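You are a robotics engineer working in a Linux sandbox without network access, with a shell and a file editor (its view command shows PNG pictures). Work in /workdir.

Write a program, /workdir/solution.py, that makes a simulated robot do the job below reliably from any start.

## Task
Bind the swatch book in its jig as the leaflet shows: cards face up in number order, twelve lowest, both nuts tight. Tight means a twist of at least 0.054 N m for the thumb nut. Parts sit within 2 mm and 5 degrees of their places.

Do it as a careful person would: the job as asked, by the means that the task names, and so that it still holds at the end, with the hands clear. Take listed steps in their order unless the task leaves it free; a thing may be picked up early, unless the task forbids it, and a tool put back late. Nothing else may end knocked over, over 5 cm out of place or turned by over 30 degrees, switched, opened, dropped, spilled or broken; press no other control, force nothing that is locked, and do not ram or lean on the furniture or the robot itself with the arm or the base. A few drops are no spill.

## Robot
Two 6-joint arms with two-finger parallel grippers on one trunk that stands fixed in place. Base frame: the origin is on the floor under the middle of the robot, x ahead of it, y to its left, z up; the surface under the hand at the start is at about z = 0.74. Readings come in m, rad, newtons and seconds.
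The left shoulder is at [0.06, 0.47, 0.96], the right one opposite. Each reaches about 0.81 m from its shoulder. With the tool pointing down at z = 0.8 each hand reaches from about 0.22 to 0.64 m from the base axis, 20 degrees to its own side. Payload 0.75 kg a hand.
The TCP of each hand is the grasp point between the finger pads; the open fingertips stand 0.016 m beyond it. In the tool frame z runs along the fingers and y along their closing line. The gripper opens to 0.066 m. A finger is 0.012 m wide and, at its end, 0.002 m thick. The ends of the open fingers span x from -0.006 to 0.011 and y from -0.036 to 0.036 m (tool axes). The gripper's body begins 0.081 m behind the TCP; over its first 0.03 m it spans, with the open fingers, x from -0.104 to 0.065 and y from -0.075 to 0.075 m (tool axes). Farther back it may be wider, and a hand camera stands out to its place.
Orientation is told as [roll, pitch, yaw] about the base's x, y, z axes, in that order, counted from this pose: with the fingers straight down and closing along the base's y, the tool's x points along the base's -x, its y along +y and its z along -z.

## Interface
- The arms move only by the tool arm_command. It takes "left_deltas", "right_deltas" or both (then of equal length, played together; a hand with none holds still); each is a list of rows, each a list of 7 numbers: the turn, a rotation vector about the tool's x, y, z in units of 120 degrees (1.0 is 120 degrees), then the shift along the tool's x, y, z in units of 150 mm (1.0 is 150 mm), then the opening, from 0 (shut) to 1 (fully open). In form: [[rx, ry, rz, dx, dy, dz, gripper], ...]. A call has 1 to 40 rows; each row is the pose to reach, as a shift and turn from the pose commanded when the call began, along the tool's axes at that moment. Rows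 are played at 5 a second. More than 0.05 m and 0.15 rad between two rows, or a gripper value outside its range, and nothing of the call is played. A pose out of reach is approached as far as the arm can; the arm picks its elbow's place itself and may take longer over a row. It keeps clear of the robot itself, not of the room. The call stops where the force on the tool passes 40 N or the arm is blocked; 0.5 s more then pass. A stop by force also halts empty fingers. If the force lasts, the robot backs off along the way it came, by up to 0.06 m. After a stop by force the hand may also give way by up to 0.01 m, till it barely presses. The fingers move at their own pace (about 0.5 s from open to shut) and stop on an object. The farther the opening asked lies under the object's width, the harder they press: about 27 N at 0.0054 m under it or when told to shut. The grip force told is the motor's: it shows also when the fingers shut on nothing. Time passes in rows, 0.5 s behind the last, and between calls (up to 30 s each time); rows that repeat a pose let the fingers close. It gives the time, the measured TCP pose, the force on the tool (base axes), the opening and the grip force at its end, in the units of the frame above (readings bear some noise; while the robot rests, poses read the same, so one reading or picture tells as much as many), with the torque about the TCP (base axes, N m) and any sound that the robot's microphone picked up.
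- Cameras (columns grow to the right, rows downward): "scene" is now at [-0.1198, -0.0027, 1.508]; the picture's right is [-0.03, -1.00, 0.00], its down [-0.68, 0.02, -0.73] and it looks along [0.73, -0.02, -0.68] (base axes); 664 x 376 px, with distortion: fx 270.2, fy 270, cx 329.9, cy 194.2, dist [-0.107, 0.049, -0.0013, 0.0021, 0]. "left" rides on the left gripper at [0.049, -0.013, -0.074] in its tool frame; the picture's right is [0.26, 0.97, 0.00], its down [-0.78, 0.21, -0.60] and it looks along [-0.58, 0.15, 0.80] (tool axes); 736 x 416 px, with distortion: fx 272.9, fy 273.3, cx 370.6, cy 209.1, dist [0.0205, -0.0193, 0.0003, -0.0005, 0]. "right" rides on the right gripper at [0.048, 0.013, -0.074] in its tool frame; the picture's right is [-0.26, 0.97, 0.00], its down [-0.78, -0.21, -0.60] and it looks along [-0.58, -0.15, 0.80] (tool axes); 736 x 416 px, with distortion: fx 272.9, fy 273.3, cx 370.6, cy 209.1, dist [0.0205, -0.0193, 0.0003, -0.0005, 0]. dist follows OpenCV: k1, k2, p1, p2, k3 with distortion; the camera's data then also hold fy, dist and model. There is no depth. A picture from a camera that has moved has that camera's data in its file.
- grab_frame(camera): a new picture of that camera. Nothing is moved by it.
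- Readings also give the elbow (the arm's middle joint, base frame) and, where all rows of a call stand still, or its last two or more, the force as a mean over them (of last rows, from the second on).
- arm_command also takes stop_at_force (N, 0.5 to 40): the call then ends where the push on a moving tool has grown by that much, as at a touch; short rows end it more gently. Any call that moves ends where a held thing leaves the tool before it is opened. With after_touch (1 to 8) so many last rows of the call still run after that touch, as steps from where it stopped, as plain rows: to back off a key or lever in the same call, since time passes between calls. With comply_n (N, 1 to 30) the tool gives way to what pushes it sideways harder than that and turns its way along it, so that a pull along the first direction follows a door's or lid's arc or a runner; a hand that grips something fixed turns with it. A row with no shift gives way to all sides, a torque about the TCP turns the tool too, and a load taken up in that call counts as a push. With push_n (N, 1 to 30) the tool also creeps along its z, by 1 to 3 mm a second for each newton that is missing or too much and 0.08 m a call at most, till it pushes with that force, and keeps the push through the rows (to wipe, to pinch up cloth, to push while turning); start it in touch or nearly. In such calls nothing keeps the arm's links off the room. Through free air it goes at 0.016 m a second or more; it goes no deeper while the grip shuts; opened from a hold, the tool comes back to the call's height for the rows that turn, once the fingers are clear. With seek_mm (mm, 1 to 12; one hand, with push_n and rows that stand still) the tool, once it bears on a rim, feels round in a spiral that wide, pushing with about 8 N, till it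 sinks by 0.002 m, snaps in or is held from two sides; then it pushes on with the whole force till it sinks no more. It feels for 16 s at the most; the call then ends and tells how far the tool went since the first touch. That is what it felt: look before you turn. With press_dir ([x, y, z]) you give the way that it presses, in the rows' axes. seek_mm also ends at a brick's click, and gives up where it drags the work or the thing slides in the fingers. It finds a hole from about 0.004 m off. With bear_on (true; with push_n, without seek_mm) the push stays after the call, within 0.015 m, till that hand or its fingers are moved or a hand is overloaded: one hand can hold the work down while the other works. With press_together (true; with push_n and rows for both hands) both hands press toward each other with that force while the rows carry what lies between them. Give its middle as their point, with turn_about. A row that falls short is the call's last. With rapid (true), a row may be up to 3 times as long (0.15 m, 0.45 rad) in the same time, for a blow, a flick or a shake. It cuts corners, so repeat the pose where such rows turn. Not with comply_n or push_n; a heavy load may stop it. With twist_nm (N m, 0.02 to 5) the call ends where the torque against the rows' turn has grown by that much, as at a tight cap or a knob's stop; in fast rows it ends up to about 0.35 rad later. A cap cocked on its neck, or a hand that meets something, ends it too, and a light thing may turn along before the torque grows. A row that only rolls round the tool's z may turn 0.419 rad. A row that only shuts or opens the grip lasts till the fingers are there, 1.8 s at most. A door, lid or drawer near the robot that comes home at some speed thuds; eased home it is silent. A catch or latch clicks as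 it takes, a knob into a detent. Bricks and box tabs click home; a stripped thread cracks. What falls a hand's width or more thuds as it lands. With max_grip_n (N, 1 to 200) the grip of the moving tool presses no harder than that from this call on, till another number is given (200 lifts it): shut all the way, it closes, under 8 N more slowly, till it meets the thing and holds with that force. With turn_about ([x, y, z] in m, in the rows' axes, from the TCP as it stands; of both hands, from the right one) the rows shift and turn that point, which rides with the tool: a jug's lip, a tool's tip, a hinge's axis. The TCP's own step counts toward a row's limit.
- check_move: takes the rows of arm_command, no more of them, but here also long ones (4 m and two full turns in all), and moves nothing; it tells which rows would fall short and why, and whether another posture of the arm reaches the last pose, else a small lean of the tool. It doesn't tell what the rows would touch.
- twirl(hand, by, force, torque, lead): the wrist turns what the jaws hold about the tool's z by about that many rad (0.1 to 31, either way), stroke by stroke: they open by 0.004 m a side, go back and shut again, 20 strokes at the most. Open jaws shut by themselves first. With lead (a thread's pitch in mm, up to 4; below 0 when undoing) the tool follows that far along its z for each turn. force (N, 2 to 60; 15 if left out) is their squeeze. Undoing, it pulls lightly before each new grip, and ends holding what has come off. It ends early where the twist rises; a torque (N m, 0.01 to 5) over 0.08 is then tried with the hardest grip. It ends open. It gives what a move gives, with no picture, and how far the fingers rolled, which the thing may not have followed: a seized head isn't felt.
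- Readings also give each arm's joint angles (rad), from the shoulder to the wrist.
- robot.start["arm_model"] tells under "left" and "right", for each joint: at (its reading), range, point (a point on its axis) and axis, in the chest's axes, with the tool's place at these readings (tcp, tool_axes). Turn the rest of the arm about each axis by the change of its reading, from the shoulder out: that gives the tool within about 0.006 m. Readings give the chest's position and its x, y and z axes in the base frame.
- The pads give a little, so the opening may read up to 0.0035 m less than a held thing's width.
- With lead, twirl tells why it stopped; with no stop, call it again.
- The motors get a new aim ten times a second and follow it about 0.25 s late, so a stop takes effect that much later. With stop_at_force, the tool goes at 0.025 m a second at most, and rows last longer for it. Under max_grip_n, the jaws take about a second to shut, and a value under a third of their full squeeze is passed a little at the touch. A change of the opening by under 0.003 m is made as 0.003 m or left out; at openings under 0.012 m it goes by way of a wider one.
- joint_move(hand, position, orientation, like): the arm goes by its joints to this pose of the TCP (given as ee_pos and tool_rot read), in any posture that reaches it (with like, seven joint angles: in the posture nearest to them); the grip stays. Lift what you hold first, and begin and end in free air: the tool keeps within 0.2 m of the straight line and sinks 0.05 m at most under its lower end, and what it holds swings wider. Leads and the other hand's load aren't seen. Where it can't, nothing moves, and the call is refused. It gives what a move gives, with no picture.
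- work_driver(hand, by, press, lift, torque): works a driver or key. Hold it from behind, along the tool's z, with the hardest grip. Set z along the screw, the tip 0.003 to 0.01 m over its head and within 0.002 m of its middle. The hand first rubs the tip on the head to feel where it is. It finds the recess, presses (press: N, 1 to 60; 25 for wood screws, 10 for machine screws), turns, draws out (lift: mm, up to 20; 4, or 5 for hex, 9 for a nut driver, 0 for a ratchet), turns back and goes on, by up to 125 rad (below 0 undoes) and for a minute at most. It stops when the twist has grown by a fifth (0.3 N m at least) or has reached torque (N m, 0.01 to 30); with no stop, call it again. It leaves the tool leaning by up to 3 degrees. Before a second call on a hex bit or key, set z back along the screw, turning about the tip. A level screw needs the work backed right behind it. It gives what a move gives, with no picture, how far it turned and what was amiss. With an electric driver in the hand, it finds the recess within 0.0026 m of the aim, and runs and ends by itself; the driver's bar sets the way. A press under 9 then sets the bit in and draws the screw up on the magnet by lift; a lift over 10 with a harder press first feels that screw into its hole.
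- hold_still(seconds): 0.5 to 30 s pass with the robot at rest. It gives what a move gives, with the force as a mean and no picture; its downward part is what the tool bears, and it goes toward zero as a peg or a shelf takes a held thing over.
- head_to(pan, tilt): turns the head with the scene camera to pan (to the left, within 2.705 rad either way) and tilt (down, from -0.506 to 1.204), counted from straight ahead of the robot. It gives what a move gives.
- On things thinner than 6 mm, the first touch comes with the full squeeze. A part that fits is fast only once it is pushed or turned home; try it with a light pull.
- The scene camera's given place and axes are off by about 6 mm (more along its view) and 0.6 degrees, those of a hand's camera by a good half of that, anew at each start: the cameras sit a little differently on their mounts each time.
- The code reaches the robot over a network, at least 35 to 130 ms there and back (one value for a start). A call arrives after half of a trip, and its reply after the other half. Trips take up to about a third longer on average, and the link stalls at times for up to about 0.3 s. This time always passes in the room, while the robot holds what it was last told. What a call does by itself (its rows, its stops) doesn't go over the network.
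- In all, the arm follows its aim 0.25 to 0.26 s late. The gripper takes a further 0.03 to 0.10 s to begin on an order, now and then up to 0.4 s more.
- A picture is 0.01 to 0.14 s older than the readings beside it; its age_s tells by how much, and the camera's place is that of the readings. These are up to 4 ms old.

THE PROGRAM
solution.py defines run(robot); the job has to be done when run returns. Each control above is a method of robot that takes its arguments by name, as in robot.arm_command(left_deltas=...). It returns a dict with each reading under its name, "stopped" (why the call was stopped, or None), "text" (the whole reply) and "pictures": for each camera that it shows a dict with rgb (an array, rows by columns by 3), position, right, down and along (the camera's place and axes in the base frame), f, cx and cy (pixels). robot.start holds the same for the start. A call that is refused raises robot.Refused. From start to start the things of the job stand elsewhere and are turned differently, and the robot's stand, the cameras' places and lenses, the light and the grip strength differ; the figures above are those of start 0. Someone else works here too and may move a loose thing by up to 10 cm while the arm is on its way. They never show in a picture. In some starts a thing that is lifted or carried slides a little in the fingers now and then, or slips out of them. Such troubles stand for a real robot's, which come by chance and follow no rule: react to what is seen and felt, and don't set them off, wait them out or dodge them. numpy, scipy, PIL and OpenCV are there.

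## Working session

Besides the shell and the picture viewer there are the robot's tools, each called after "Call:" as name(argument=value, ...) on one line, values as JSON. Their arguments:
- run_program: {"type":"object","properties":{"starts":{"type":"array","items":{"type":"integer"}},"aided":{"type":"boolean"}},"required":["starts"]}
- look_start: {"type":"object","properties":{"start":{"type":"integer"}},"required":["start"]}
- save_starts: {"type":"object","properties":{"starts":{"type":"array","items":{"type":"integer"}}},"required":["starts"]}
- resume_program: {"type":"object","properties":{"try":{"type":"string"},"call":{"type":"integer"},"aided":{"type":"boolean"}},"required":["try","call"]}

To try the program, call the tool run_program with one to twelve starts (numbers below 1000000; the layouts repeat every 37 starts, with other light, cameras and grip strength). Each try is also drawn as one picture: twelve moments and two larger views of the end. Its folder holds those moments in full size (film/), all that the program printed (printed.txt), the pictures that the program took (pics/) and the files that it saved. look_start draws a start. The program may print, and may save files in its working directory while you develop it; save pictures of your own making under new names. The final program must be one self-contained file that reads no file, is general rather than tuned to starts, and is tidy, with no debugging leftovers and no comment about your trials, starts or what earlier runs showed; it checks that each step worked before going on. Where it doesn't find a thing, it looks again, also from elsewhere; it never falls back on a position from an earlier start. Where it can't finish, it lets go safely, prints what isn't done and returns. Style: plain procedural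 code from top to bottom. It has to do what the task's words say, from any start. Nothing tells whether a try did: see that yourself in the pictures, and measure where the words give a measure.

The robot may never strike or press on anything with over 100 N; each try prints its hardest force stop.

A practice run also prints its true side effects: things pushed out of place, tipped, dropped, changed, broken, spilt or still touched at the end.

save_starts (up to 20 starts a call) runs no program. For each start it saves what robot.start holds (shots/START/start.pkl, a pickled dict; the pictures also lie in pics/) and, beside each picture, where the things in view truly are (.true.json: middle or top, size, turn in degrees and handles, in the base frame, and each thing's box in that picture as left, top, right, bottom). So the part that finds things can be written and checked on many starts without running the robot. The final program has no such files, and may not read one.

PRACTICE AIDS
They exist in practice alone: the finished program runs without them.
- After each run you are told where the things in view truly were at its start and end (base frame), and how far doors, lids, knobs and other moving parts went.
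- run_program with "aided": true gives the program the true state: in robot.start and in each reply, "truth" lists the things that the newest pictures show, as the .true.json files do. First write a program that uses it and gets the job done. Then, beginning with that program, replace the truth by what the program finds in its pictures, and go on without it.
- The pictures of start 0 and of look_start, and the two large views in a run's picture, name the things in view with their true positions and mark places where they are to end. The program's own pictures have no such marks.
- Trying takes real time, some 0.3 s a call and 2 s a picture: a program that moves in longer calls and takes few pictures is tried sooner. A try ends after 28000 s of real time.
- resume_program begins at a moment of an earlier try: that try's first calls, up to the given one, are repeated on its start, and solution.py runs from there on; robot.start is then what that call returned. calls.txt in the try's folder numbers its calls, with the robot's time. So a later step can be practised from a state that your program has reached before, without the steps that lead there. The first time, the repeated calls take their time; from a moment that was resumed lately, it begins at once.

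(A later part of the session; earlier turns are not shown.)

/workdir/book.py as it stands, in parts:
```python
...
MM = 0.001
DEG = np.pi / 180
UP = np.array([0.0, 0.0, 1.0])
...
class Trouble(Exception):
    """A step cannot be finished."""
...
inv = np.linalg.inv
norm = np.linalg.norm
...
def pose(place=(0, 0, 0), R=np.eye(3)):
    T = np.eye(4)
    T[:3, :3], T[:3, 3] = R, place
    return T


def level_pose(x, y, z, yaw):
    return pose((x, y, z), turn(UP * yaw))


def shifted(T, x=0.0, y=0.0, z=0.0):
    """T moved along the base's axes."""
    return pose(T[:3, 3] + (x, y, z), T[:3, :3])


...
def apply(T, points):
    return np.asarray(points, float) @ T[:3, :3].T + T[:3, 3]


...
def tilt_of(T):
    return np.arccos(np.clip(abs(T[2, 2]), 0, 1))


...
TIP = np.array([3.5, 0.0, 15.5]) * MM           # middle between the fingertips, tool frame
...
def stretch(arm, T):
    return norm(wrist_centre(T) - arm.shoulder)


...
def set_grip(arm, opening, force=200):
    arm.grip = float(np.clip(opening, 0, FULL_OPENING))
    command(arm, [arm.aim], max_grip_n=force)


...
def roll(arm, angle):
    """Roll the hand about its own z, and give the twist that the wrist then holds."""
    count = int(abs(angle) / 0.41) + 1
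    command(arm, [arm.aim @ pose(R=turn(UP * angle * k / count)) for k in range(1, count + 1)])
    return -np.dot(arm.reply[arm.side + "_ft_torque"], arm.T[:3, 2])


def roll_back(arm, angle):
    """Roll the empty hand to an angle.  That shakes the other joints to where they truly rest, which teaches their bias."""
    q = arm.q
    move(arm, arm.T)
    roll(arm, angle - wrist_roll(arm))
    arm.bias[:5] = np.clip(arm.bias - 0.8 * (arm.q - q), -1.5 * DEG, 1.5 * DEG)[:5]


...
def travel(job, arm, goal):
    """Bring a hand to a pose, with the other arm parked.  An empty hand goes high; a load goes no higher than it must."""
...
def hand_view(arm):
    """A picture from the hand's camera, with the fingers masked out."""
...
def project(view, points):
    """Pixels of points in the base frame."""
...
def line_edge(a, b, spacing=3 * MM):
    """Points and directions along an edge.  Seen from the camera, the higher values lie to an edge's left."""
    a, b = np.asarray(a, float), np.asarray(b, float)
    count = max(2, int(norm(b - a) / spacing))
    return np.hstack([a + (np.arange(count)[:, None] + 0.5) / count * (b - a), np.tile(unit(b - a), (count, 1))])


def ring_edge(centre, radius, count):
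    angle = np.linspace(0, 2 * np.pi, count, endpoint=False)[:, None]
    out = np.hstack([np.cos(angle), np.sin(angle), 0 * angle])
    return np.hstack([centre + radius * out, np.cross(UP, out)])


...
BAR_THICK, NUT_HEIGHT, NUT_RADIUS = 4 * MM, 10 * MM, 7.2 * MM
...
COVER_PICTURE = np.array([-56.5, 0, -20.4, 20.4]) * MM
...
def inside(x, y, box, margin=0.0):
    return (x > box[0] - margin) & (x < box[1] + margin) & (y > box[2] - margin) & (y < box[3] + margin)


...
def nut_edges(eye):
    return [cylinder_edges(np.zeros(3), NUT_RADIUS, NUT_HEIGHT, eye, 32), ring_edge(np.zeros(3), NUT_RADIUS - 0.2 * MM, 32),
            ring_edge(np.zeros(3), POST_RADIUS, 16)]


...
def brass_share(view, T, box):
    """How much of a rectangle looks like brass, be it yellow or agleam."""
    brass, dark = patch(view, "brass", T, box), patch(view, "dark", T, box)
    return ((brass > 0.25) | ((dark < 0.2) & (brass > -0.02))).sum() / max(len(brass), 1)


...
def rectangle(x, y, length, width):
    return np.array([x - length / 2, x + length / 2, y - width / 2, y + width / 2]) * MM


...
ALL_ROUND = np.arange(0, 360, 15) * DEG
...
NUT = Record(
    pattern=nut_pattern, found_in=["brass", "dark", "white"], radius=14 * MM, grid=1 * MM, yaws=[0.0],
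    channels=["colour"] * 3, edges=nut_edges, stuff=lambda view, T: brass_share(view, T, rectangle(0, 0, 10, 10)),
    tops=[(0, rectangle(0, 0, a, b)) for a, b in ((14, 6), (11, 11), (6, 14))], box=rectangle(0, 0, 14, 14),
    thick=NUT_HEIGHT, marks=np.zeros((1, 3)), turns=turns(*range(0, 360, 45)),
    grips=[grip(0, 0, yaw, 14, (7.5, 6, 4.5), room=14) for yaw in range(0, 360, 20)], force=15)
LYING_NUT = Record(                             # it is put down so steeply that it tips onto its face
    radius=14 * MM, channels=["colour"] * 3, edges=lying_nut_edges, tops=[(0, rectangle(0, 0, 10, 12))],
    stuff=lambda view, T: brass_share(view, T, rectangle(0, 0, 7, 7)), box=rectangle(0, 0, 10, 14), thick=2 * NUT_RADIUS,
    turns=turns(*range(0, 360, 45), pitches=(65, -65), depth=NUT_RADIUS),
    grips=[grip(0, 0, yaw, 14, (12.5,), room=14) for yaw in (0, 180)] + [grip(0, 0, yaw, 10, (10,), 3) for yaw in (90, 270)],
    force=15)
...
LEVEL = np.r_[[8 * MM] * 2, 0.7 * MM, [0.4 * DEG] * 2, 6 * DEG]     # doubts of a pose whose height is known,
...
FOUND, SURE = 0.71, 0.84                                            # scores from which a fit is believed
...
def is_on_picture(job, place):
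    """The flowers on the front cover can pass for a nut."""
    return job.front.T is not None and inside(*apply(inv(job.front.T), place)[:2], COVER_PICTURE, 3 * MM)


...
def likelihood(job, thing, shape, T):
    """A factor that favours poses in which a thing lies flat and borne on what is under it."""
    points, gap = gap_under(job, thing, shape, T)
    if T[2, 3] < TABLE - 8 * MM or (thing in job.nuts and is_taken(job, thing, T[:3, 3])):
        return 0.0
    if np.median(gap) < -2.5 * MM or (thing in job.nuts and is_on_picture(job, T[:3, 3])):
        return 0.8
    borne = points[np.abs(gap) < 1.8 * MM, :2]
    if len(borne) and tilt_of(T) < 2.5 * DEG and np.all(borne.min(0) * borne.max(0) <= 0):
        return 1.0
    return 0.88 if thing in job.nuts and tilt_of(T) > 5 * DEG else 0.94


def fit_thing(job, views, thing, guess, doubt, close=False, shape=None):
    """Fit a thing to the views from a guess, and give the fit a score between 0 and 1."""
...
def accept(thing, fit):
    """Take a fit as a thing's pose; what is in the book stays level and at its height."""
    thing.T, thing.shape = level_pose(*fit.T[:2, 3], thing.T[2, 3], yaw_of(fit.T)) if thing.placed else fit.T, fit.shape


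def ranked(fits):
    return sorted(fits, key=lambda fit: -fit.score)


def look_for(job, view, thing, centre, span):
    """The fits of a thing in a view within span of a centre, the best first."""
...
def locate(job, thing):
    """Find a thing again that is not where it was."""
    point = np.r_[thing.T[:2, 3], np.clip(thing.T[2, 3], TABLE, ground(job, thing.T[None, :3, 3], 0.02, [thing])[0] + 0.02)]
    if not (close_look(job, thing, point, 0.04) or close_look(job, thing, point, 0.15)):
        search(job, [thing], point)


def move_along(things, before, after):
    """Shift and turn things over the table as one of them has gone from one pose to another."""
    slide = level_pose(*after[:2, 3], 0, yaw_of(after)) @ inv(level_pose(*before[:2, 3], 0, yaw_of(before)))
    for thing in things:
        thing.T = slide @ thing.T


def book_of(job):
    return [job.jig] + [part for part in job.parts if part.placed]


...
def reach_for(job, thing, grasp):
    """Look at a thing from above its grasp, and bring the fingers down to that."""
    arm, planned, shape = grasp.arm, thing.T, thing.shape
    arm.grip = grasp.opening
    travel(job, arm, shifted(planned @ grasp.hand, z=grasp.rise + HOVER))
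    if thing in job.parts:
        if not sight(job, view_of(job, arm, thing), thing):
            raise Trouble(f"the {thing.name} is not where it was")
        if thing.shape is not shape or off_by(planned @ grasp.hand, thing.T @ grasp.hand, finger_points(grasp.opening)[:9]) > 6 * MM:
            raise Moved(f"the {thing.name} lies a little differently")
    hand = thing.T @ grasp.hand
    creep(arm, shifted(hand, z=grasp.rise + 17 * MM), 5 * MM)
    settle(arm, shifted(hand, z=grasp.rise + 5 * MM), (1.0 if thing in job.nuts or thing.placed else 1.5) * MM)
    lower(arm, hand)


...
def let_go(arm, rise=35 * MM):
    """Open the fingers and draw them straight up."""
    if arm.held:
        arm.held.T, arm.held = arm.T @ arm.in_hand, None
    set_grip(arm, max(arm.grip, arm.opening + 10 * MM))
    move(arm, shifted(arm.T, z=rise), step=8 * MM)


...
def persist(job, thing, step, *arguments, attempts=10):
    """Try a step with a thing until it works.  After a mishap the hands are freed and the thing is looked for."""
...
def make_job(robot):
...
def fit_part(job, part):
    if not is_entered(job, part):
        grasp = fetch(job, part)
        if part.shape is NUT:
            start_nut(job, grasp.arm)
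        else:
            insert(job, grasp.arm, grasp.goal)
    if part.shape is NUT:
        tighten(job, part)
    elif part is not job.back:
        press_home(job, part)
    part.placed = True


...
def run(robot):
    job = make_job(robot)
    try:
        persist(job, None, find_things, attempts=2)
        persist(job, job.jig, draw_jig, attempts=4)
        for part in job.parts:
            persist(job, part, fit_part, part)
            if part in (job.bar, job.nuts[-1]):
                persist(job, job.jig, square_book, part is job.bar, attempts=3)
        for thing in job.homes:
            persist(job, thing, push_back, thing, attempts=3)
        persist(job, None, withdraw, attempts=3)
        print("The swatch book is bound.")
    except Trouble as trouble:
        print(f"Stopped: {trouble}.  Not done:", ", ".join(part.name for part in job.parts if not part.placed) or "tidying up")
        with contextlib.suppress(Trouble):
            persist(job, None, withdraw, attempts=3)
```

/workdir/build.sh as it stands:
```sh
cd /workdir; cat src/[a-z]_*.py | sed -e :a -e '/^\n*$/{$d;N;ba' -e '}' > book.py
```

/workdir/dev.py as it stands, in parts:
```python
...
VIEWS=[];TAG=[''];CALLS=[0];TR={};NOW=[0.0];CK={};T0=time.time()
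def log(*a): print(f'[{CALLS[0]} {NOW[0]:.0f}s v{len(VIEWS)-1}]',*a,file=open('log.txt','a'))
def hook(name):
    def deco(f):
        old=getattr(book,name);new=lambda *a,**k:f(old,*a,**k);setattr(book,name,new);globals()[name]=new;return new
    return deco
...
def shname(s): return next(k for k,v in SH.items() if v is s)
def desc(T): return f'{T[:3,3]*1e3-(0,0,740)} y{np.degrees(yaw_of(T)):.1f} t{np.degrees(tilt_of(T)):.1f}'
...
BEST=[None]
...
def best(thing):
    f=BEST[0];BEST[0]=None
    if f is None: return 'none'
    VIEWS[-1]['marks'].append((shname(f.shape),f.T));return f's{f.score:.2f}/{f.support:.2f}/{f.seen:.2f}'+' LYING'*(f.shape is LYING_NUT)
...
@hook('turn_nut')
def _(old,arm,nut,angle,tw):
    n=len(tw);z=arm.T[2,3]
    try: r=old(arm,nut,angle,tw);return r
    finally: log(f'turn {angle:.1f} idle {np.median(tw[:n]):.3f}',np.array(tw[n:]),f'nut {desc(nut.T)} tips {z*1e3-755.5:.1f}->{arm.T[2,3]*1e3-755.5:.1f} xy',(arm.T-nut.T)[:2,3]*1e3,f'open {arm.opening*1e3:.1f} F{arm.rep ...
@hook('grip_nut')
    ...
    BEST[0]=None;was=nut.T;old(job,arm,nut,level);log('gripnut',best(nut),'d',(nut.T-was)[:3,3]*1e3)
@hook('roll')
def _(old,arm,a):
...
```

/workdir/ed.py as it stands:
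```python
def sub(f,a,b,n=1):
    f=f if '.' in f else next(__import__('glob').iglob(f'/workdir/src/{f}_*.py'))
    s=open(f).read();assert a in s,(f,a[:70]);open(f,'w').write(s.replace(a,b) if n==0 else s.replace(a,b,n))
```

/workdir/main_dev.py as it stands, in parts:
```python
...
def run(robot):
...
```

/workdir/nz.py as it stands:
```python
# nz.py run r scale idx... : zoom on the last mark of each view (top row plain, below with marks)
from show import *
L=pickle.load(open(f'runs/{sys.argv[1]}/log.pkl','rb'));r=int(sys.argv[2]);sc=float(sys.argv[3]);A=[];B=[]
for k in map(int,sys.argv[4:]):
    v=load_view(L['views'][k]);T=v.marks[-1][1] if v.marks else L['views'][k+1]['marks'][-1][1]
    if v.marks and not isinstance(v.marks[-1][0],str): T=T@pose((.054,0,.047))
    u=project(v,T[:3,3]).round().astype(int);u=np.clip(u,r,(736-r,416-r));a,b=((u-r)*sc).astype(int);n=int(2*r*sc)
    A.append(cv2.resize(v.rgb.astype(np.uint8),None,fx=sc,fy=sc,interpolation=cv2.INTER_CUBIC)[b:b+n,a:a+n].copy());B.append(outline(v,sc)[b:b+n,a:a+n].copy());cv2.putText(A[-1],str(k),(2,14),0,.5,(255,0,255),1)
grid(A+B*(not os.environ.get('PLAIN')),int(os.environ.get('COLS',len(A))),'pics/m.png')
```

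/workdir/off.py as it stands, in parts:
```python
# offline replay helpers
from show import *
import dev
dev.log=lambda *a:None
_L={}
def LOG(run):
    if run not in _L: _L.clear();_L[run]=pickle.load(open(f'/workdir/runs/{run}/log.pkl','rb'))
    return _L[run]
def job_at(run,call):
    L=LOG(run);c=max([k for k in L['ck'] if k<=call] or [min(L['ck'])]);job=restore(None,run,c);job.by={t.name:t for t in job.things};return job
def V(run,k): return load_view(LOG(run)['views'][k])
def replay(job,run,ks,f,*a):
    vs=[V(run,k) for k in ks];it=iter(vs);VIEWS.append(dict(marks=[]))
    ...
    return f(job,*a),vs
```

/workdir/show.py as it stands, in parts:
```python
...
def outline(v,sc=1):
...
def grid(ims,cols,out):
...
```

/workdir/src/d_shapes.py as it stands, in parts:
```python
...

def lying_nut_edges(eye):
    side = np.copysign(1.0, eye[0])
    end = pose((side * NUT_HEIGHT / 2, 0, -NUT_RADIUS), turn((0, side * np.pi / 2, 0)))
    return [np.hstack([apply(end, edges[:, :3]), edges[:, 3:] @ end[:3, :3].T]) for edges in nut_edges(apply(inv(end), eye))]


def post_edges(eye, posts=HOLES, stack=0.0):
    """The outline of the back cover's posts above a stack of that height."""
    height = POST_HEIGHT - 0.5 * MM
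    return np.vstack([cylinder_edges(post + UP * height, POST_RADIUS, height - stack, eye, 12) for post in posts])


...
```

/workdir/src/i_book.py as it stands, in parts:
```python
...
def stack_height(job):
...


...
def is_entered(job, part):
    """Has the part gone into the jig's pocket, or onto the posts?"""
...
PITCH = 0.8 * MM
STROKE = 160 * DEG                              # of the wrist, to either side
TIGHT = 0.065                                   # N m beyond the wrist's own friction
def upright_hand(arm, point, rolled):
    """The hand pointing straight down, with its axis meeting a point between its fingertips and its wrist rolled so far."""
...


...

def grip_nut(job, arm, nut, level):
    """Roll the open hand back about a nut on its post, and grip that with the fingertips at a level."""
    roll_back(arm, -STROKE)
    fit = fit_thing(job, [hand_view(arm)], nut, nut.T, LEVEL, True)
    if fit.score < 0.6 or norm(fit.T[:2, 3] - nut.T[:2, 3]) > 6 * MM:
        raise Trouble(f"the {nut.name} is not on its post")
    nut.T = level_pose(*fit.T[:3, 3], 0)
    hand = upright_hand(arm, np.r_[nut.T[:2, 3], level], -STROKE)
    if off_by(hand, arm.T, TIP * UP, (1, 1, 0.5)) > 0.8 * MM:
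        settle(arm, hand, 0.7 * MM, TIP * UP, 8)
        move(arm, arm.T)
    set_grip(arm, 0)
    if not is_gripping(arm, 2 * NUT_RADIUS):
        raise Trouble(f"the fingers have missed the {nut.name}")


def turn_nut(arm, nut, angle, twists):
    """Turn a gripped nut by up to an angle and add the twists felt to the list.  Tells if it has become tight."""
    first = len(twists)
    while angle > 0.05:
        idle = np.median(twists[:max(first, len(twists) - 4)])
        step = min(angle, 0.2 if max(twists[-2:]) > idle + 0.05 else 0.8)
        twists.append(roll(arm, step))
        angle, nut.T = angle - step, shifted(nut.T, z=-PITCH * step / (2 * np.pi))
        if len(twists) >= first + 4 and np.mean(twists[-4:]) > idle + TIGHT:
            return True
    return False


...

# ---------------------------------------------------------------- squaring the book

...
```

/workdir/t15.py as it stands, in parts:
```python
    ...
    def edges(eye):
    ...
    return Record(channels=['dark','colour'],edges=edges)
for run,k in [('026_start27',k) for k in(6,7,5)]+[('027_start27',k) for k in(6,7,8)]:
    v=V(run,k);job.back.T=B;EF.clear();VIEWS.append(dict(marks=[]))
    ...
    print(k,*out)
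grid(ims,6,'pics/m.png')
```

```bash
cd /workdir; cat > ly.py <<'E'
from off import *
def test(run,call,ks,centre):
    job=job_at(run,call);nut=job.nuts[0];out=[];A=[]
    for k in ks:
        v=V(run,k);t=time.time()
        book.SURE=2
        fits=book.look_for(job,v,nut,np.array(centre),0.03);book.SURE=.84
        up=[f for f in fits if f.shape is NUT and norm(f.T[:2,3]-centre[:2])<.012][:1];ly=[f for f in fits if f.shape is LYING_NUT][:1]
        print(run[:3],k,*[f'| {f.score:.2f}/{f.support:.2f} {desc(f.T)}' for f in up+ly],f'{time.time()-t:.1f}s')
        v.marks=[(shname(f.shape),f.T) for f in ly];u=project(v,np.array(centre)).round().astype(int);r=36;u=np.clip(u,r,(736-r,416-r));sc=2.5
        a,b=((u-r)*sc).astype(int);n=int(2*r*sc)
        A.append(np.vstack([cv2.resize(v.rgb.astype(np.uint8),None,fx=sc,fy=sc,interpolation=cv2.INTER_CUBIC)[b:b+n,a:a+n],outline(v,sc)[b:b+n,a:a+n]]).copy());cv2.putText(A[-1],str(k),(2,14),0,.5,(255,0,255),1)
    return A
A=test('026_start27',900,[12,13,14,17,18,21,42,63],(.478,.091,.752))
A+=test('030_start27',961,[22,23,26,27,30,31,35,36],(.387,.114,.823))
grid(A,8,'pics/m.png')
E
python ly.py | sed 's/  */ /g'
```

```text
026 12 | 0.74/0.75 [478.06 91.51 9.99] y-0.0 t0.0 | 0.91/0.91 [386.77 112.08 86.27] y0.2 t0.1 1.8s
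026 13 | 0.76/0.76 [477.96 91.26 9.52] y-0.0 t0.0 | 0.79/0.79 [428.43 105.11 86.26] y91.4 t0.1 1.9s
026 14 | 0.46/0.53 [480.43 92.4 16.47] y0.3 t18.0 | 0.80/0.91 [478.03 90.92 12.43] y146.0 t12.4 1.5s
026 17 | 0.61/0.61 [478.42 91.19 10.01] y0.0 t0.0 | 0.83/0.94 [475.66 90.51 12.77] y1.2 t8.3 1.6s
026 18 | 0.58/0.58 [479.18 91.99 9.98] y0.0 t0.0 | 0.76/0.94 [437.92 117.35 27.36] y91.3 t13.4 1.7s
026 21 | 0.51/0.57 [479.92 92.28 15.32] y0.6 t19.9 | 0.65/0.74 [478.2 90.86 13.05] y149.3 t12.6 1.7s
026 42 | 0.52/0.60 [477.36 91.04 9.86] y0.6 t18.0 | 0.60/0.69 [478.35 90.84 13.31] y148.6 t12.7 1.5s
026 63 | 0.56/0.56 [478.05 90.62 9.94] y-0.0 t0.0 | 0.78/0.88 [478.53 90.74 13.71] y150.4 t12.7 1.6s
030 22 | 0.67/0.76 [387.31 111.91 81.47] y1.4 t17.9 | 0.76/0.94 [388.54 100.71 11.32] y-1.7 t6.2 1.8s
030 23 | 0.47/0.50 [379.15 112.15 83.96] y-0.0 t0.0 | 0.73/0.78 [377.6 116.5 84.69] y86.8 t4.4 2.1s
030 26 | 0.53/0.53 [379.73 115.24 81.82] y0.0 t0.0 | 0.76/0.94 [391.44 102.7 10.4 ] y0.5 t8.9 1.9s
030 27 | 0.50/0.50 [380.25 114.39 81.89] y0.0 t0.0 | 0.83/0.94 [385.11 25.7 86.68] y0.7 t17.9 1.9s
030 30 | 0.72/0.72 [388.5 111.39 81.8 ] y-0.0 t0.0 | 0.76/0.94 [389.6 100.48 10.44] y-2.8 t7.0 1.8s
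030 31 | 0.47/0.50 [379.18 112.3 81.87] y0.0 t0.0 | 0.64/0.68 [377.18 112.25 86.27] y1.2 t0.0 1.9s
030 35 | 0.86/0.91 [388.38 118.38 80.41] y0.3 t4.2 | 0.83/0.94 [378.21 104.3 83.15] y0.9 t12.0 2.4s
030 36 | 0.68/0.68 [389.57 111.8 81.81] y-0.0 t0.0 | 0.76/0.94 [406.24 118.22 82.06] y89.1 t6.3 1.6s
```

View /workdir/pics/m.png

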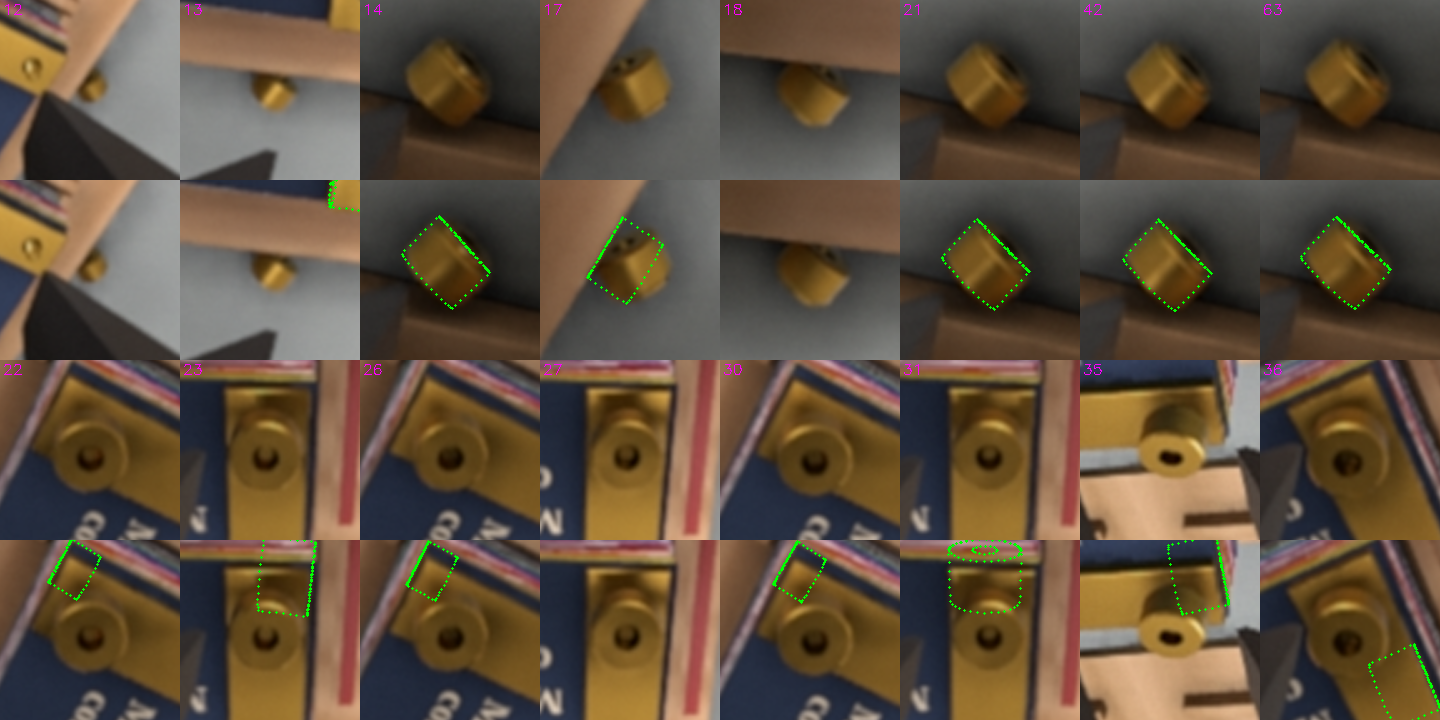

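```bash
cd /workdir; cat ed.py; cat > e1.py <<'E'
from ed import sub
sub('d','''    return [np.hstack([apply(end, edges[:, :3]), edges[:, 3:] @ end[:3, :3].T]) for edges in nut_edges(apply(inv(end), eye))]
''','''    outline = nut_edges(apply(inv(end), eye))[0]
    return [np.hstack([apply(end, outline[:, :3]), outline[:, 3:] @ end[:3, :3].T])]
''')
sub('d','''def navy_share(''','''def lone_brass(view, T):
    """How much a lying nut's place looks like brass with none beside it."""
    middle = T @ pose(-UP * NUT_RADIUS)
    beside = [brass_share(view, middle, rectangle(14 * np.cos(yaw), 14 * np.sin(yaw), 5, 5)) for yaw in ALL_ROUND[::3]]
    return brass_share(view, middle, rectangle(0, 0, 7, 9)) * min(1.0, 1.15 - 1.5 * np.mean(beside))


def navy_share(''')
sub('d','''channels=["colour"] * 3, edges=lying_nut_edges, tops=[(0, rectangle(0, 0, 10, 12))],
    stuff=lambda view, T: brass_share(view, T, rectangle(0, 0, 7, 7)), box''','''channels=["colour"], edges=lying_nut_edges, tops=[(0, rectangle(0, 0, 10, 12))],
    stuff=lone_brass, box''')
sub('f','''    if shape is NUT and tilt_of(guess) < 5 * DEG:
        doubt = np.minimum(doubt, 0.7 * DEG)    # pictures tell a nut's tilt badly
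''','''    if thing in job.nuts and tilt_of(guess) < 5 * DEG:
        doubt = np.r_[doubt[:3], np.minimum(doubt[3:5], 0.7 * DEG), 20 * DEG if shape is LYING_NUT else 0.1 * DEG]
''')
sub('f','''        if shape is NUT and span < 0.05:
''','''        if shape is NUT and span < 0.05 and not any(fit.score > FOUND for fit in fits):
''')
E
python e1.py; sh build.sh; sed -i 's/book.SURE=2$/book.SURE=book.FOUND=2/; s/book.SURE=.84/book.SURE=.84;book.FOUND=.71/' ly.py; python ly.py | sed 's/  */ /g'
```

```text
def sub(f,a,b,n=1):
    f=f if '.' in f else next(__import__('glob').iglob(f'/workdir/src/{f}_*.py'))
    s=open(f).read();assert a in s,(f,a[:70]);open(f,'w').write(s.replace(a,b) if n==0 else s.replace(a,b,n))
026 12 | 0.74/0.75 [478.06 91.51 9.99] y-0.0 t0.0 | 0.85/0.85 [476.83 91.26 14.41] y149.7 t0.0 1.7s
026 13 | 0.74/0.74 [477.91 91.29 9.54] y-0.0 t0.0 | 0.74/0.74 [477.72 90.92 14.39] y144.2 t0.0 2.4s
026 14 | 0.44/0.50 [482.6 94.32 28.69] y-0.3 t16.6 | 0.54/0.54 [478.27 90.98 14.41] y152.3 t0.0 1.8s
026 17 | 0.60/0.68 [477.4 92.41 13.24] y0.9 t13.6 | 0.59/0.59 [478.43 90.96 14.36] y146.5 t0.0 1.9s
026 18 | 0.55/0.55 [479.16 92. 9.99] y-0.0 t0.0 | 0.50/0.50 [478.48 92.14 14.4 ] y37.1 t0.0 1.8s
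026 21 | 0.51/0.57 [479.92 92.28 15.32] y0.6 t19.9 | 0.59/0.59 [478.02 90.81 14.43] y150.8 t0.0 1.7s
026 42 | 0.50/0.57 [477.39 91. 9.9 ] y1.0 t17.7 | 0.57/0.57 [478.27 91.18 14.41] y148.3 t0.0 1.7s
026 63 | 0.58/0.58 [478.07 90.63 9.95] y0.0 t0.0 | 0.54/0.67 [475.54 90.86 7.83] y147.7 t0.1 1.5s
030 22 | 0.65/0.74 [386.52 115.35 90.49] y0.3 t14.1 | 0.61/0.61 [387.52 112.18 86.27] y153.1 t0.0 1.8s
030 23 | 0.52/0.55 [375.58 111.86 81.84] y0.0 t0.0 | 0.52/0.52 [381.09 114.51 86.27] y-1.5 t0.0 1.7s
030 26 | 0.53/0.53 [379.71 115.25 81.83] y0.0 t0.0 | 0.53/0.63 [379.16 114.76 86.28] y89.0 t0.0 1.4s
030 27 | 0.47/0.50 [379.67 114.12 86.13] y0.0 t0.1 | 0.54/0.57 [387.67 115.66 86.29] y33.4 t0.0 1.4s
030 30 | 0.71/0.89 [389.9 109.45 75.88] y0.2 t17.4 | 0.52/0.52 [382.05 114.48 86.26] y-2.1 t0.0 1.6s
030 31 | 0.47/0.50 [379.18 112.16 81.88] y0.0 t0.0 | 0.60/0.62 [442.45 -19.21 32.63] y57.8 t0.0 1.5s
030 35 | 0.86/0.91 [388.34 118.24 80.51] y0.2 t4.5 | 0.44/0.61 [384.49 111.13 86.32] y123.0 t0.0 1.7s
030 36 | 0.68/0.68 [389.58 111.82 81.82] y-0.0 t0.0 | 0.48/0.54 [388.95 111.88 86.29] y97.7 t0.0 1.2s
```

```bash
cd /workdir; cat > ly2.py <<'E'
from off import *
A=[]
for k in (14,63,17,18):
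    v=V('026_start27',k);T=level_pose(.4781,.0909,.7544,150*DEG);v.marks=[('LYING_NUT',T)]
    u=project(v,T[:3,3]-UP*.007).round().astype(int);r=26;sc=7;a,b=((u-r)*sc).astype(int);n=int(2*r*sc)
    v.rgb=np.clip(v.rgb*1.6,0,255)
    A.append(np.vstack([cv2.resize(v.rgb.astype(np.uint8),None,fx=sc,fy=sc,interpolation=cv2.INTER_CUBIC)[b:b+n,a:a+n],outline(v,sc)[b:b+n,a:a+n]]).copy())
grid(A,4,'pics/m.png')
E
python ly2.py; grep -n CONTRAST src/c_vision.py | head -2
```

```text
3:CONTRAST = 0.04                                 # a channel's change per pixel that counts as a clear edge
102:        spread = (aa - a * a / n + n * CONTRAST ** 2) * (bb - b * b / n + n * 0.003)
```

View /workdir/pics/m.png

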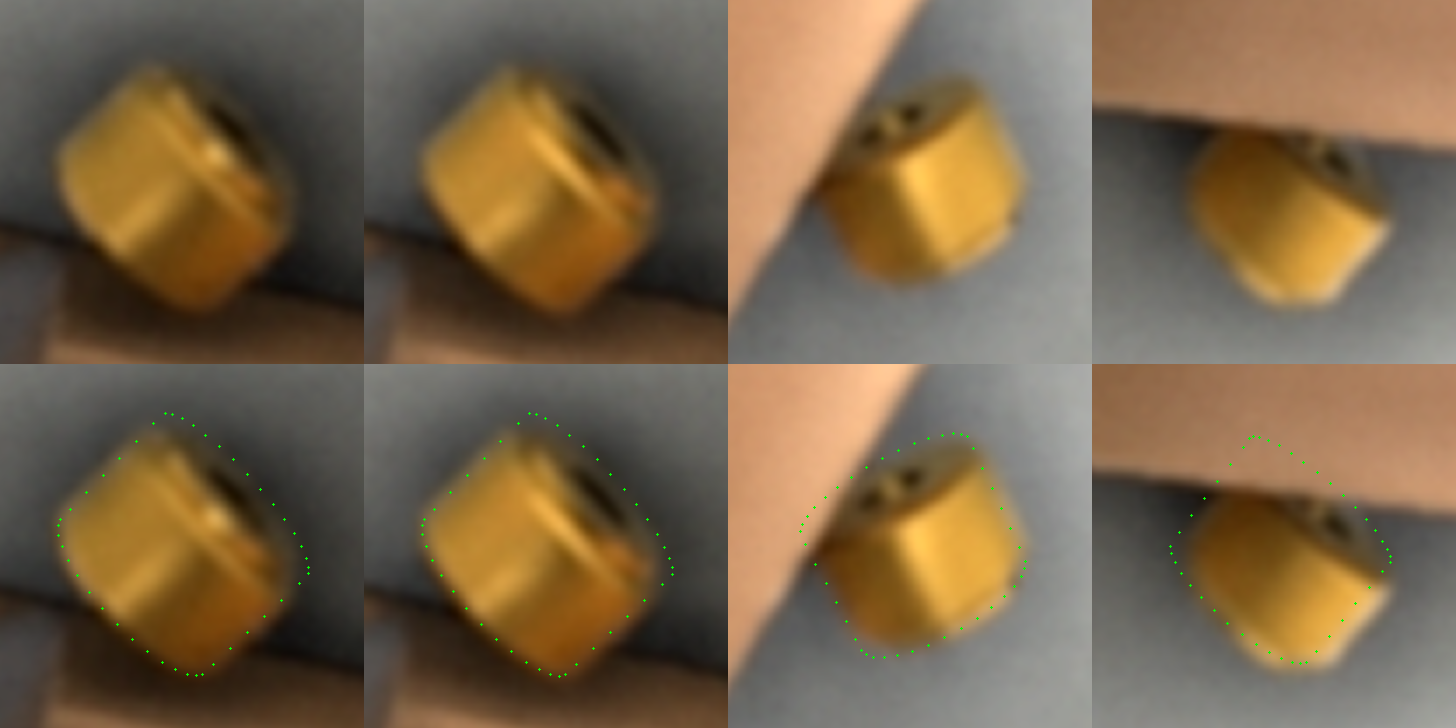

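```bash
cd /workdir; cat > e2.py <<'E'
from ed import sub
import re
s=open('src/d_shapes.py').read()
a=s.index('def lying_nut_edges');b=s.index('def post_edges')
s=s[:a]+'''def lying_nut_edges(eye):
    """The outline of a lying nut's round side; its faces mirror the room and hardly show."""
    angles = np.arctan2(eye[2] + NUT_RADIUS, eye[1]) + np.linspace(-80, 80, 9) * DEG
    arc = (NUT_RADIUS - 0.2 * MM) * np.stack([0 * angles, np.cos(angles), np.sin(angles)], 1) - UP * NUT_RADIUS
    corners = np.vstack([arc + (4.5 * MM, 0, 0), arc[::-1] - (4.5 * MM, 0, 0)])
    return [np.vstack([line_edge(a, b, 1 * MM) for a, b in zip(corners, np.roll(corners, -1, 0))])]


'''+s[b:]
open('src/d_shapes.py','w').write(s)
E
python e2.py; sh build.sh;  python ly.py | sed 's/  */ /g'
```

```text
026 12 | 0.74/0.75 [478.06 91.51 9.99] y-0.0 t0.0 | 0.88/0.88 [477.69 91.8 14.4 ] y145.4 t0.0 1.8s
026 13 | 0.74/0.74 [477.91 91.29 9.54] y-0.0 t0.0 | 0.83/0.83 [478.18 91.14 14.4 ] y146.8 t0.0 1.8s
026 14 | 0.44/0.50 [482.6 94.32 28.69] y-0.3 t16.6 | 0.69/0.73 [483.04 91.75 26.21] y149.1 t0.0 1.3s
026 17 | 0.60/0.68 [477.4 92.41 13.24] y0.9 t13.6 | 0.71/0.71 [478.55 91.1 15.05] y146.7 t0.0 1.3s
026 18 | 0.55/0.55 [479.16 92. 9.99] y-0.0 t0.0 | 0.75/0.75 [479.75 92.1 14.41] y151.9 t0.0 1.4s
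026 21 | 0.51/0.57 [479.92 92.28 15.32] y0.6 t19.9 | 0.81/0.81 [477.16 91.57 13.04] y146.7 t0.0 1.4s
026 42 | 0.50/0.57 [477.39 91. 9.9 ] y1.0 t17.7 | 0.75/0.75 [477.19 91.67 12.65] y147.7 t0.0 1.4s
026 63 | 0.58/0.58 [478.07 90.63 9.95] y0.0 t0.0 | 0.71/0.71 [477.96 91.47 14.65] y149.3 t0.0 1.2s
030 22 | 0.65/0.74 [386.52 115.35 90.49] y0.3 t14.1 | 0.52/0.52 [383.73 112.23 86.26] y60.6 t0.0 1.5s
030 23 | 0.52/0.55 [375.58 111.86 81.84] y0.0 t0.0 | 0.54/0.58 [377.11 114.46 90.16] y33.5 t0.0 1.7s
030 26 | 0.53/0.53 [379.71 115.25 81.83] y0.0 t0.0 | 0.55/0.56 [379.88 114.33 86.26] y62.6 t0.0 1.5s
030 27 | 0.47/0.50 [379.67 114.12 86.13] y0.0 t0.1 | 0.62/0.62 [385.86 116.48 86.27] y63.6 t0.0 1.5s
030 30 | 0.71/0.89 [389.9 109.45 75.88] y0.2 t17.4 | 0.55/0.56 [387.47 112.75 86.28] y121.7 t0.0 1.7s
030 31 | 0.47/0.50 [379.18 112.16 81.88] y0.0 t0.0 | 0.63/0.66 [442.11 -20.58 31.74] y54.4 t0.0 1.8s
030 35 | 0.86/0.91 [388.34 118.24 80.51] y0.2 t4.5 | 0.67/0.67 [418.58 105.84 86.36] y0.0 t0.0 2.1s
030 36 | 0.68/0.68 [389.58 111.82 81.82] y-0.0 t0.0 | 0.51/0.65 [460.58 97.86 33.15] y85.8 t0.0 1.5s
```

```bash
cd /workdir; cat > e3.py <<'E'
from ed import sub
sub('f','''    """The flowers on the front cover can pass for a nut."""
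    return job.front.T is not None and inside(*apply(inv(job.front.T), place)[:2], COVER_PICTURE, 3 * MM)
''','''    """The flowers on the front cover can pass for a nut."""
    return job.front.T is not None and inside(*apply(inv(job.front.T), place)[:2], COVER_PICTURE, 3 * MM)
''')
sub('f','''    borne = points[np.abs(gap) < 1.8 * MM, :2]
    if len(borne) and tilt_of(T) < 2.5 * DEG and np.all(borne.min(0) * borne.max(0) <= 0):
        return 1.0
''','''    borne = points[np.abs(gap) < 1.8 * MM, :2]
    if len(borne) and tilt_of(T) < 2.5 * DEG and np.all(borne.min(0) * borne.max(0) <= 0):
        return 1.06 if shape is LYING_NUT else 1.0
''')
sub('f','''    """A factor that favours poses in which a thing lies flat and borne on what is under it."""''',
'''    """A factor that favours poses in which a thing lies flat and borne, and makes up for a lying nut's faint outline."""''')
sub('i','''def grip_nut(job, arm, nut, level):
    """Roll the open hand back about a nut on its post, and grip that with the fingertips at a level."""
    roll_back(arm, -STROKE)
    fit = fit_thing(job, [hand_view(arm)], nut, nut.T, LEVEL, True)
    if fit.score < 0.6 or norm(fit.T[:2, 3] - nut.T[:2, 3]) > 6 * MM:
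        raise Trouble(f"the {nut.name} is not on its post")
    nut.T = level_pose(*fit.T[:3, 3], 0)
    hand = upright_hand(arm, np.r_[nut.T[:2, 3], level], -STROKE)
''','''def sight_nut(job, arm, nut):
    """Measure a nut on its post from close above, starting from several guesses, as it hardly shows against the bar."""
    view, guesses = hand_view(arm), ring_edge(np.zeros(3), 4 * MM, 6)[:, :3]
    fits = [fit_thing(job, [view], nut, nut.T, LEVEL, True)]
    if fits[0].score < FOUND:
        fits = ranked(fits + [fit_thing(job, [view], nut, shifted(nut.T, *guess), LEVEL, True) for guess in guesses])
    if fits[0].score < 0.6 or norm(fits[0].T[:2, 3] - nut.T[:2, 3]) > 8 * MM:
        nut.placed = False
        raise Trouble(f"the {nut.name} is not on its post")
    accept(nut, fits[0])


def grip_nut(job, arm, nut, place):
    """Roll the open hand back about a nut on its post and grip that, nudging it toward a place for the fingertips."""
    roll_back(arm, -STROKE)
    sight_nut(job, arm, nut)
    nudge = np.clip((place[:2] - nut.T[:2, 3]) / 3, -0.5 * MM, 0.5 * MM)
    hand = upright_hand(arm, np.r_[nut.T[:2, 3] + nudge, place[2]], -STROKE)
''')
s=open('src/i_book.py').read()
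a=s.index('def turn_nut');b=s.index('# ---------------------------------------------------------------- squaring')
s=s[:a]+'''def turn_nut(arm, nut, seated, twists):
    """Turn a gripped nut by one stroke, in shorter steps as it nears its seat, and add the twists felt to the list.

    Tells if it has become tight.
    """
    first, to_go = len(twists), (nut.T[2, 3] - seated) / PITCH * 2 * np.pi
    angle = np.clip(to_go + 6, 2.5, 2 * STROKE)
    while angle > 0.05:
        idle = np.median(twists[:max(first, len(twists) - 4)])
        step = min(angle, 0.2 if max(twists[-2:]) > idle + 0.05 and to_go < 25 else max(0.8, to_go - 22))
        twists.append(roll(arm, step))
        angle, to_go, nut.T = angle - step, to_go - step, shifted(nut.T, z=-PITCH * step / (2 * np.pi))
        if len(twists) >= first + 4 and np.mean(twists[-4:]) > idle + TIGHT:
            return True
    return False


def stands_high(job, arm, nut, seated):
    """Does a picture from close above show the nut well over its seat?"""
    view, doubt = hand_view(arm), np.r_[[0.5 * MM] * 2, 3 * MM, [0.4 * DEG] * 3]
    fit = ranked(fit_thing(job, [view], nut, level_pose(*nut.T[:2, 3], seated + z, 0), doubt, True) for z in (0, 5 * MM))[0]
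    return fit.score > FOUND and fit.T[2, 3] > seated + 4 * MM


def tighten(job, nut):
    """Run a nut down its post, stroke by stroke, until two grips in a row have felt it tight."""
    place = nut.T[:3, 3].copy()
    seated = job.back.T[2, 3] + stack_height(job) + NUT_HEIGHT
    arm = min(job.arms, key=lambda arm: stretch(arm, upright_hand(arm, place, 0)))
    arm.grip, nut.T, nut.placed = 2 * NUT_RADIUS + 12 * MM, level_pose(*place, 0), True
    travel(job, arm, upright_hand(arm, place + UP * 15 * MM, -STROKE))
    twists, tight = [roll(arm, 0.4) for _ in range(6)], 0
    for _ in range(20):
        grip_nut(job, arm, nut, np.r_[place[:2], max(nut.T[2, 3] - 7.5 * MM, seated - 6 * MM)])
        tight = (tight + 1) * turn_nut(arm, nut, seated, twists)
        nut.T[:2, 3] = apply(arm.T, TIP * UP)[:2]
        set_grip(arm, 2 * NUT_RADIUS + 12 * MM)
        if tight == 2:
            break
    else:
        raise Trouble(f"the {nut.name} does not become tight")
    if stands_high(job, arm, nut, seated):
        raise Trouble(f"the {nut.name} is not down on the bar")
    move_along([thing for thing in book_of(job) if thing is not nut], pose(place), pose(nut.T[:3, 3]))
    nut.T[2, 3] = seated
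    let_go(arm)


'''+s[b:]
open('src/i_book.py','w').write(s)
sub('h','''    if thing in job.parts:
        locate(job, thing)''','''    if thing in job.parts and not thing.placed:
        locate(job, thing)''')
sub('j','''    if not is_entered(job, part):
        grasp''','''    if not part.placed and not is_entered(job, part):
        grasp''')
sub('j','''    job = make_job(robot)
    try:''','''    job, done = make_job(robot), 0
    try:''')
sub('j','''            persist(job, part, fit_part, part)
''','''            persist(job, part, fit_part, part)
            done += 1
''')
sub('j','''", ".join(part.name for part in job.parts if not part.placed) or''','''", ".join(part.name for part in job.parts[done:]) or''')
sub('dev.py','''def _(old,arm,nut,angle,tw):''','''def _(old,arm,nut,angle,tw):''')
sub('dev.py','''log(f'turn {angle:.1f} idle''','''log(f'turn seat {angle*1e3-740:.1f} idle''')
sub('dev.py','''@hook('roll')''','''@hook('stands_high')
def _(old,job,arm,nut,s):
    BEST[0]=None;r=old(job,arm,nut,s);z=BEST[0].T[2,3];log('HIGH',r,best(nut),f'{(z-s)*1e3:.1f}');return r
@hook('roll')''')
sub('dev.py','''{NOW[0]:.0f}s v{len(VIEWS)-1}]''','''{NOW[0]:.0f}s r{time.time()-T0:.0f} v{len(VIEWS)-1}]''')
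E
python e3.py; sh build.sh; cat > ly3.py <<'E'
from off import *
run='030_start27';job=job_at(run,961);nut=job.nuts[0];nut.placed=True
for k,(x,y) in zip(range(14,22),[(390.55,110.14),(389.9,111.2),(389.5,111.4),(389.1,111.6),(388.7,112.1),(388.4,112.5),(387.8,113),(388.2,113.6)]):
    v=V(run,k);seated=job.back.T[2,3]+stack_height(job)+NUT_HEIGHT;doubt=np.r_[[0.5 * MM] * 2, 3 * MM, [0.4 * DEG] * 3]
    print(k,[f'{f.score:.2f} {(f.T[2,3]-seated)*1e3:.1f}' for f in (book.fit_thing(job,[v],nut,level_pose(x*MM,y*MM,seated+z,0),doubt,True) for z in (0,5*MM))]) if not VIEWS.append(dict(marks=[])) else 0
E
python ly3.py
```

```text
14 ['0.38 1.1', '0.43 3.5']
15 ['0.29 2.4', '0.36 3.8']
16 ['0.31 2.2', '0.32 2.8']
17 ['0.39 1.3', '0.25 4.5']
18 ['0.34 0.2', '0.31 7.1']
19 ['0.35 1.2', '0.34 1.7']
20 ['0.34 -0.7', '0.36 7.6']
21 ['0.34 -1.0', '0.34 6.7']
```

```bash
cd /workdir; cat > ly3.py <<'E'
from off import *
run='030_start27';job=job_at(run,961);nut=job.nuts[0];nut.placed=True;VIEWS.append(dict(marks=[]));A=[]
for k in range(14,22):
    v=V(run,k);T=v.marks[-1][1];seated=job.back.T[2,3]+stack_height(job)+NUT_HEIGHT;doubt=np.r_[[0.5 * MM] * 2, 3 * MM, [0.4 * DEG] * 3]
    fs=[book.fit_thing(job,[v],nut,level_pose(*T[:2,3],seated+z,0),doubt,True) for z in (0,5*MM)]
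    print(k,desc(T),[f'{f.score:.2f}/{f.support:.2f}/{f.seen:.2f} {(f.T[2,3]-seated)*1e3:.1f}' for f in fs])
E
python ly3.py; python nz.py 030_start27 45 2 14 15 16 17 18 19 20 21
```

```text
14 [390.55 110.14  88.72] y-0.0 t0.0 ['0.40/0.42/1.00 1.1', '0.43/0.46/1.00 3.5']
15 [389.25 111.7   88.  ] y-0.0 t0.0 ['0.32/0.35/1.00 1.9', '0.33/0.36/1.00 2.8']
16 [389.13 111.83  87.26] y0.0 t0.0 ['0.31/0.33/1.00 1.6', '0.35/0.36/1.00 2.0']
17 [389.05 111.87  86.57] y0.0 t0.0 ['0.28/0.31/1.00 1.0', '0.29/0.29/1.00 3.8']
18 [388.68 111.93  85.93] y0.0 t0.0 ['0.34/0.36/1.00 0.5', '0.21/0.23/1.00 6.4']
19 [387.44 113.03  85.25] y0.0 t0.0 ['0.31/0.38/1.00 -0.1', '0.39/0.44/1.00 7.7']
20 [387.56 112.91  84.61] y0.0 t0.0 ['0.25/0.35/1.00 -0.7', '0.35/0.38/1.00 7.4']
21 [387.66 113.4   84.18] y0.0 t0.0 ['0.23/0.36/1.00 -1.2', '0.35/0.38/1.00 7.1']
```

View /workdir/pics/m.png

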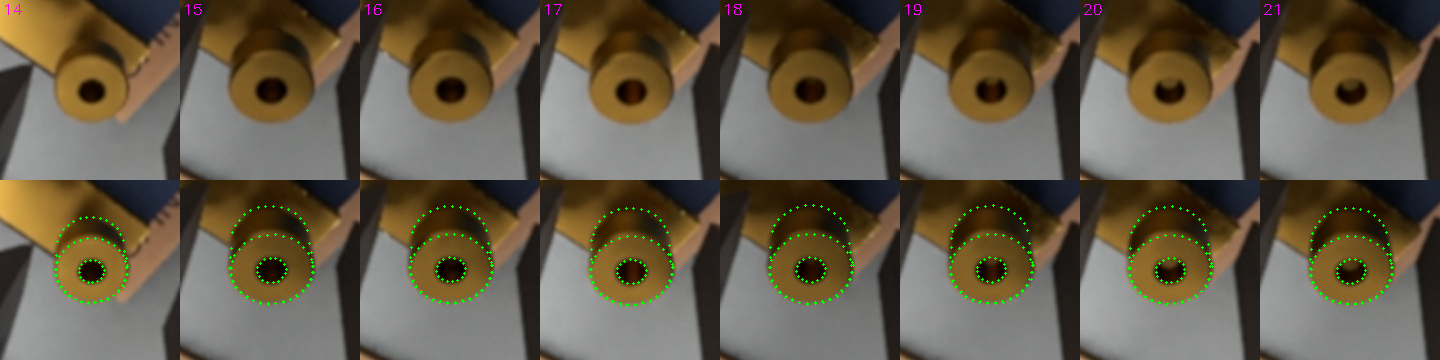

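```bash
cd /workdir; cat > ly3.py <<'E'
from off import *
run='030_start27';job=job_at(run,961);nut=job.nuts[0];nut.placed=True;VIEWS.append(dict(marks=[]));A=[]
for k in range(14,22):
    v=V(run,k);T=v.marks[-1][1];seated=job.back.T[2,3]+stack_height(job)+NUT_HEIGHT;doubt=np.r_[[0.5 * MM] * 2, 3 * MM, [0.4 * DEG] * 3]
    fs=[book.fit_thing(job,[v],nut,T,d,c) for d in (LEVEL,doubt) for c in (True,False)]
    print(k,desc(T),[f'{f.score:.2f}/{f.support:.2f} {(f.T-T)[:3,3]*1e3}' for f in fs])
E
python ly3.py | sed 's/  */ /g'
```

```text
14 [390.55 110.14 88.72] y-0.0 t0.0 ['0.48/0.48 [ 2.01 -0.25 0.01]', '0.40/0.40 [ 2.06 -0.63 -0.02]', '0.25/0.27 [ 0.03 -0.02 -0.49]', '0.24/0.25 [-0.02 -0.04 -0.22]']
15 [389.25 111.7 88. ] y-0.0 t0.0 ['0.47/0.48 [ 2.22 -0.45 -0.01]', '0.38/0.38 [ 2.09 -0.46 -0.01]', '0.40/0.40 [ 0.2 0.16 -1.75]', '0.23/0.23 [ 0.2 0.15 -1.44]']
16 [389.13 111.83 87.26] y0.0 t0.0 ['0.44/0.44 [ 2.17 -0.46 -0.02]', '0.38/0.38 [ 2.07 -0.49 -0.03]', '0.35/0.36 [ 0.08 -0.11 -3.01]', '0.18/0.19 [ 0.09 0.05 -0.57]']
17 [389.05 111.87 86.57] y0.0 t0.0 ['0.38/0.38 [ 2.17 -0.46 -0.01]', '0.38/0.38 [ 2.1 -0.53 -0.04]', '0.46/0.46 [ 0.27 0.22 -2.02]', '0.27/0.27 [ 0.16 0.13 -1.25]']
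18 [388.68 111.93 85.93] y0.0 t0.0 ['0.38/0.42 [ 1.86 -1.37 0.03]', '0.38/0.38 [ 2.09 -0.31 0.01]', '0.33/0.35 [ 0.19 -0.01 -2.92]', '0.26/0.27 [ 0.14 -0.05 -3.01]']
19 [387.44 113.03 85.25] y0.0 t0.0 ['0.35/0.42 [ 1.62 -1.57 -0.01]', '0.29/0.35 [ 1.63 -1.44 -0.01]', '0.34/0.40 [ 0.09 -0.09 -2.94]', '0.26/0.31 [ 0.07 -0.09 -2.91]']
20 [387.56 112.91 84.61] y0.0 t0.0 ['0.44/0.50 [ 2.05 -1.49 0. ]', '0.30/0.35 [ 2.13 -1.49 0.01]', '0.23/0.31 [ 0.04 -0.12 -3. ]', '0.26/0.29 [ 0.09 -0.08 -2.89]']
21 [387.66 113.4 84.18] y0.0 t0.0 ['0.37/0.42 [ 2.27 -0.56 -0.02]', '0.28/0.33 [ 2.18 -0.6 -0.04]', '0.28/0.35 [ 0.1 -0.09 -2.9 ]', '0.22/0.27 [ 0.11 -0.07 -2.95]']
```

```bash
cd /workdir; cat > ly3.py <<'E'
from off import *
run='030_start27';job=job_at(run,961);nut=job.nuts[0];nut.placed=True;nut.shape=NUT;VIEWS.append(dict(marks=[]));A=[]
for k in range(14,22):
    v=V(run,k);T=v.marks[-1][1];seated=job.back.T[2,3]+stack_height(job)+NUT_HEIGHT;doubt=np.r_[[0.5 * MM] * 2, 3 * MM, [0.4 * DEG] * 3]
    fs=[book.fit_thing(job,[v],nut,level_pose(*T[:2,3],seated+z,0),doubt,True) for z in (0,5*MM)]
    fs+=[book.fit_thing(job,[v],nut,level_pose(*T[:2,3],seated+3*MM,0),np.r_[[8*MM]*3,[.4*DEG]*3],True)]
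    print(k,desc(T),[f'{f.score:.2f}/{f.support:.2f}/{f.seen:.2f} {(f.T[2,3]-seated)*1e3:.1f}' for f in fs])
E
python ly3.py
```

```text
14 [390.55 110.14  88.72] y-0.0 t0.0 ['0.49/0.49/1.00 -2.2', '0.94/0.94/1.00 6.4', '0.92/0.92/1.00 6.7']
15 [389.25 111.7   88.  ] y-0.0 t0.0 ['0.47/0.47/1.00 -1.3', '0.86/0.86/1.00 5.8', '0.86/0.86/1.00 5.9']
16 [389.13 111.83  87.26] y0.0 t0.0 ['0.38/0.38/1.00 -1.6', '0.89/0.89/1.00 5.0', '0.88/0.88/1.00 4.7']
17 [389.05 111.87  86.57] y0.0 t0.0 ['0.87/0.87/1.00 4.1', '0.86/0.86/1.00 4.5', '0.82/0.82/1.00 5.0']
18 [388.68 111.93  85.93] y0.0 t0.0 ['0.83/0.83/1.00 3.6', '0.80/0.80/1.00 3.9', '0.92/0.92/1.00 5.2']
19 [387.44 113.03  85.25] y0.0 t0.0 ['0.87/0.87/1.00 2.9', '0.86/0.86/1.00 3.2', '0.84/0.84/1.00 3.9']
20 [387.56 112.91  84.61] y0.0 t0.0 ['0.84/0.84/1.00 2.4', '0.84/0.84/1.00 2.7', '0.83/0.83/1.00 5.3']
21 [387.66 113.4   84.18] y0.0 t0.0 ['0.89/0.89/1.00 1.9', '0.87/0.87/1.00 2.2', '0.92/0.92/1.00 4.7']
```

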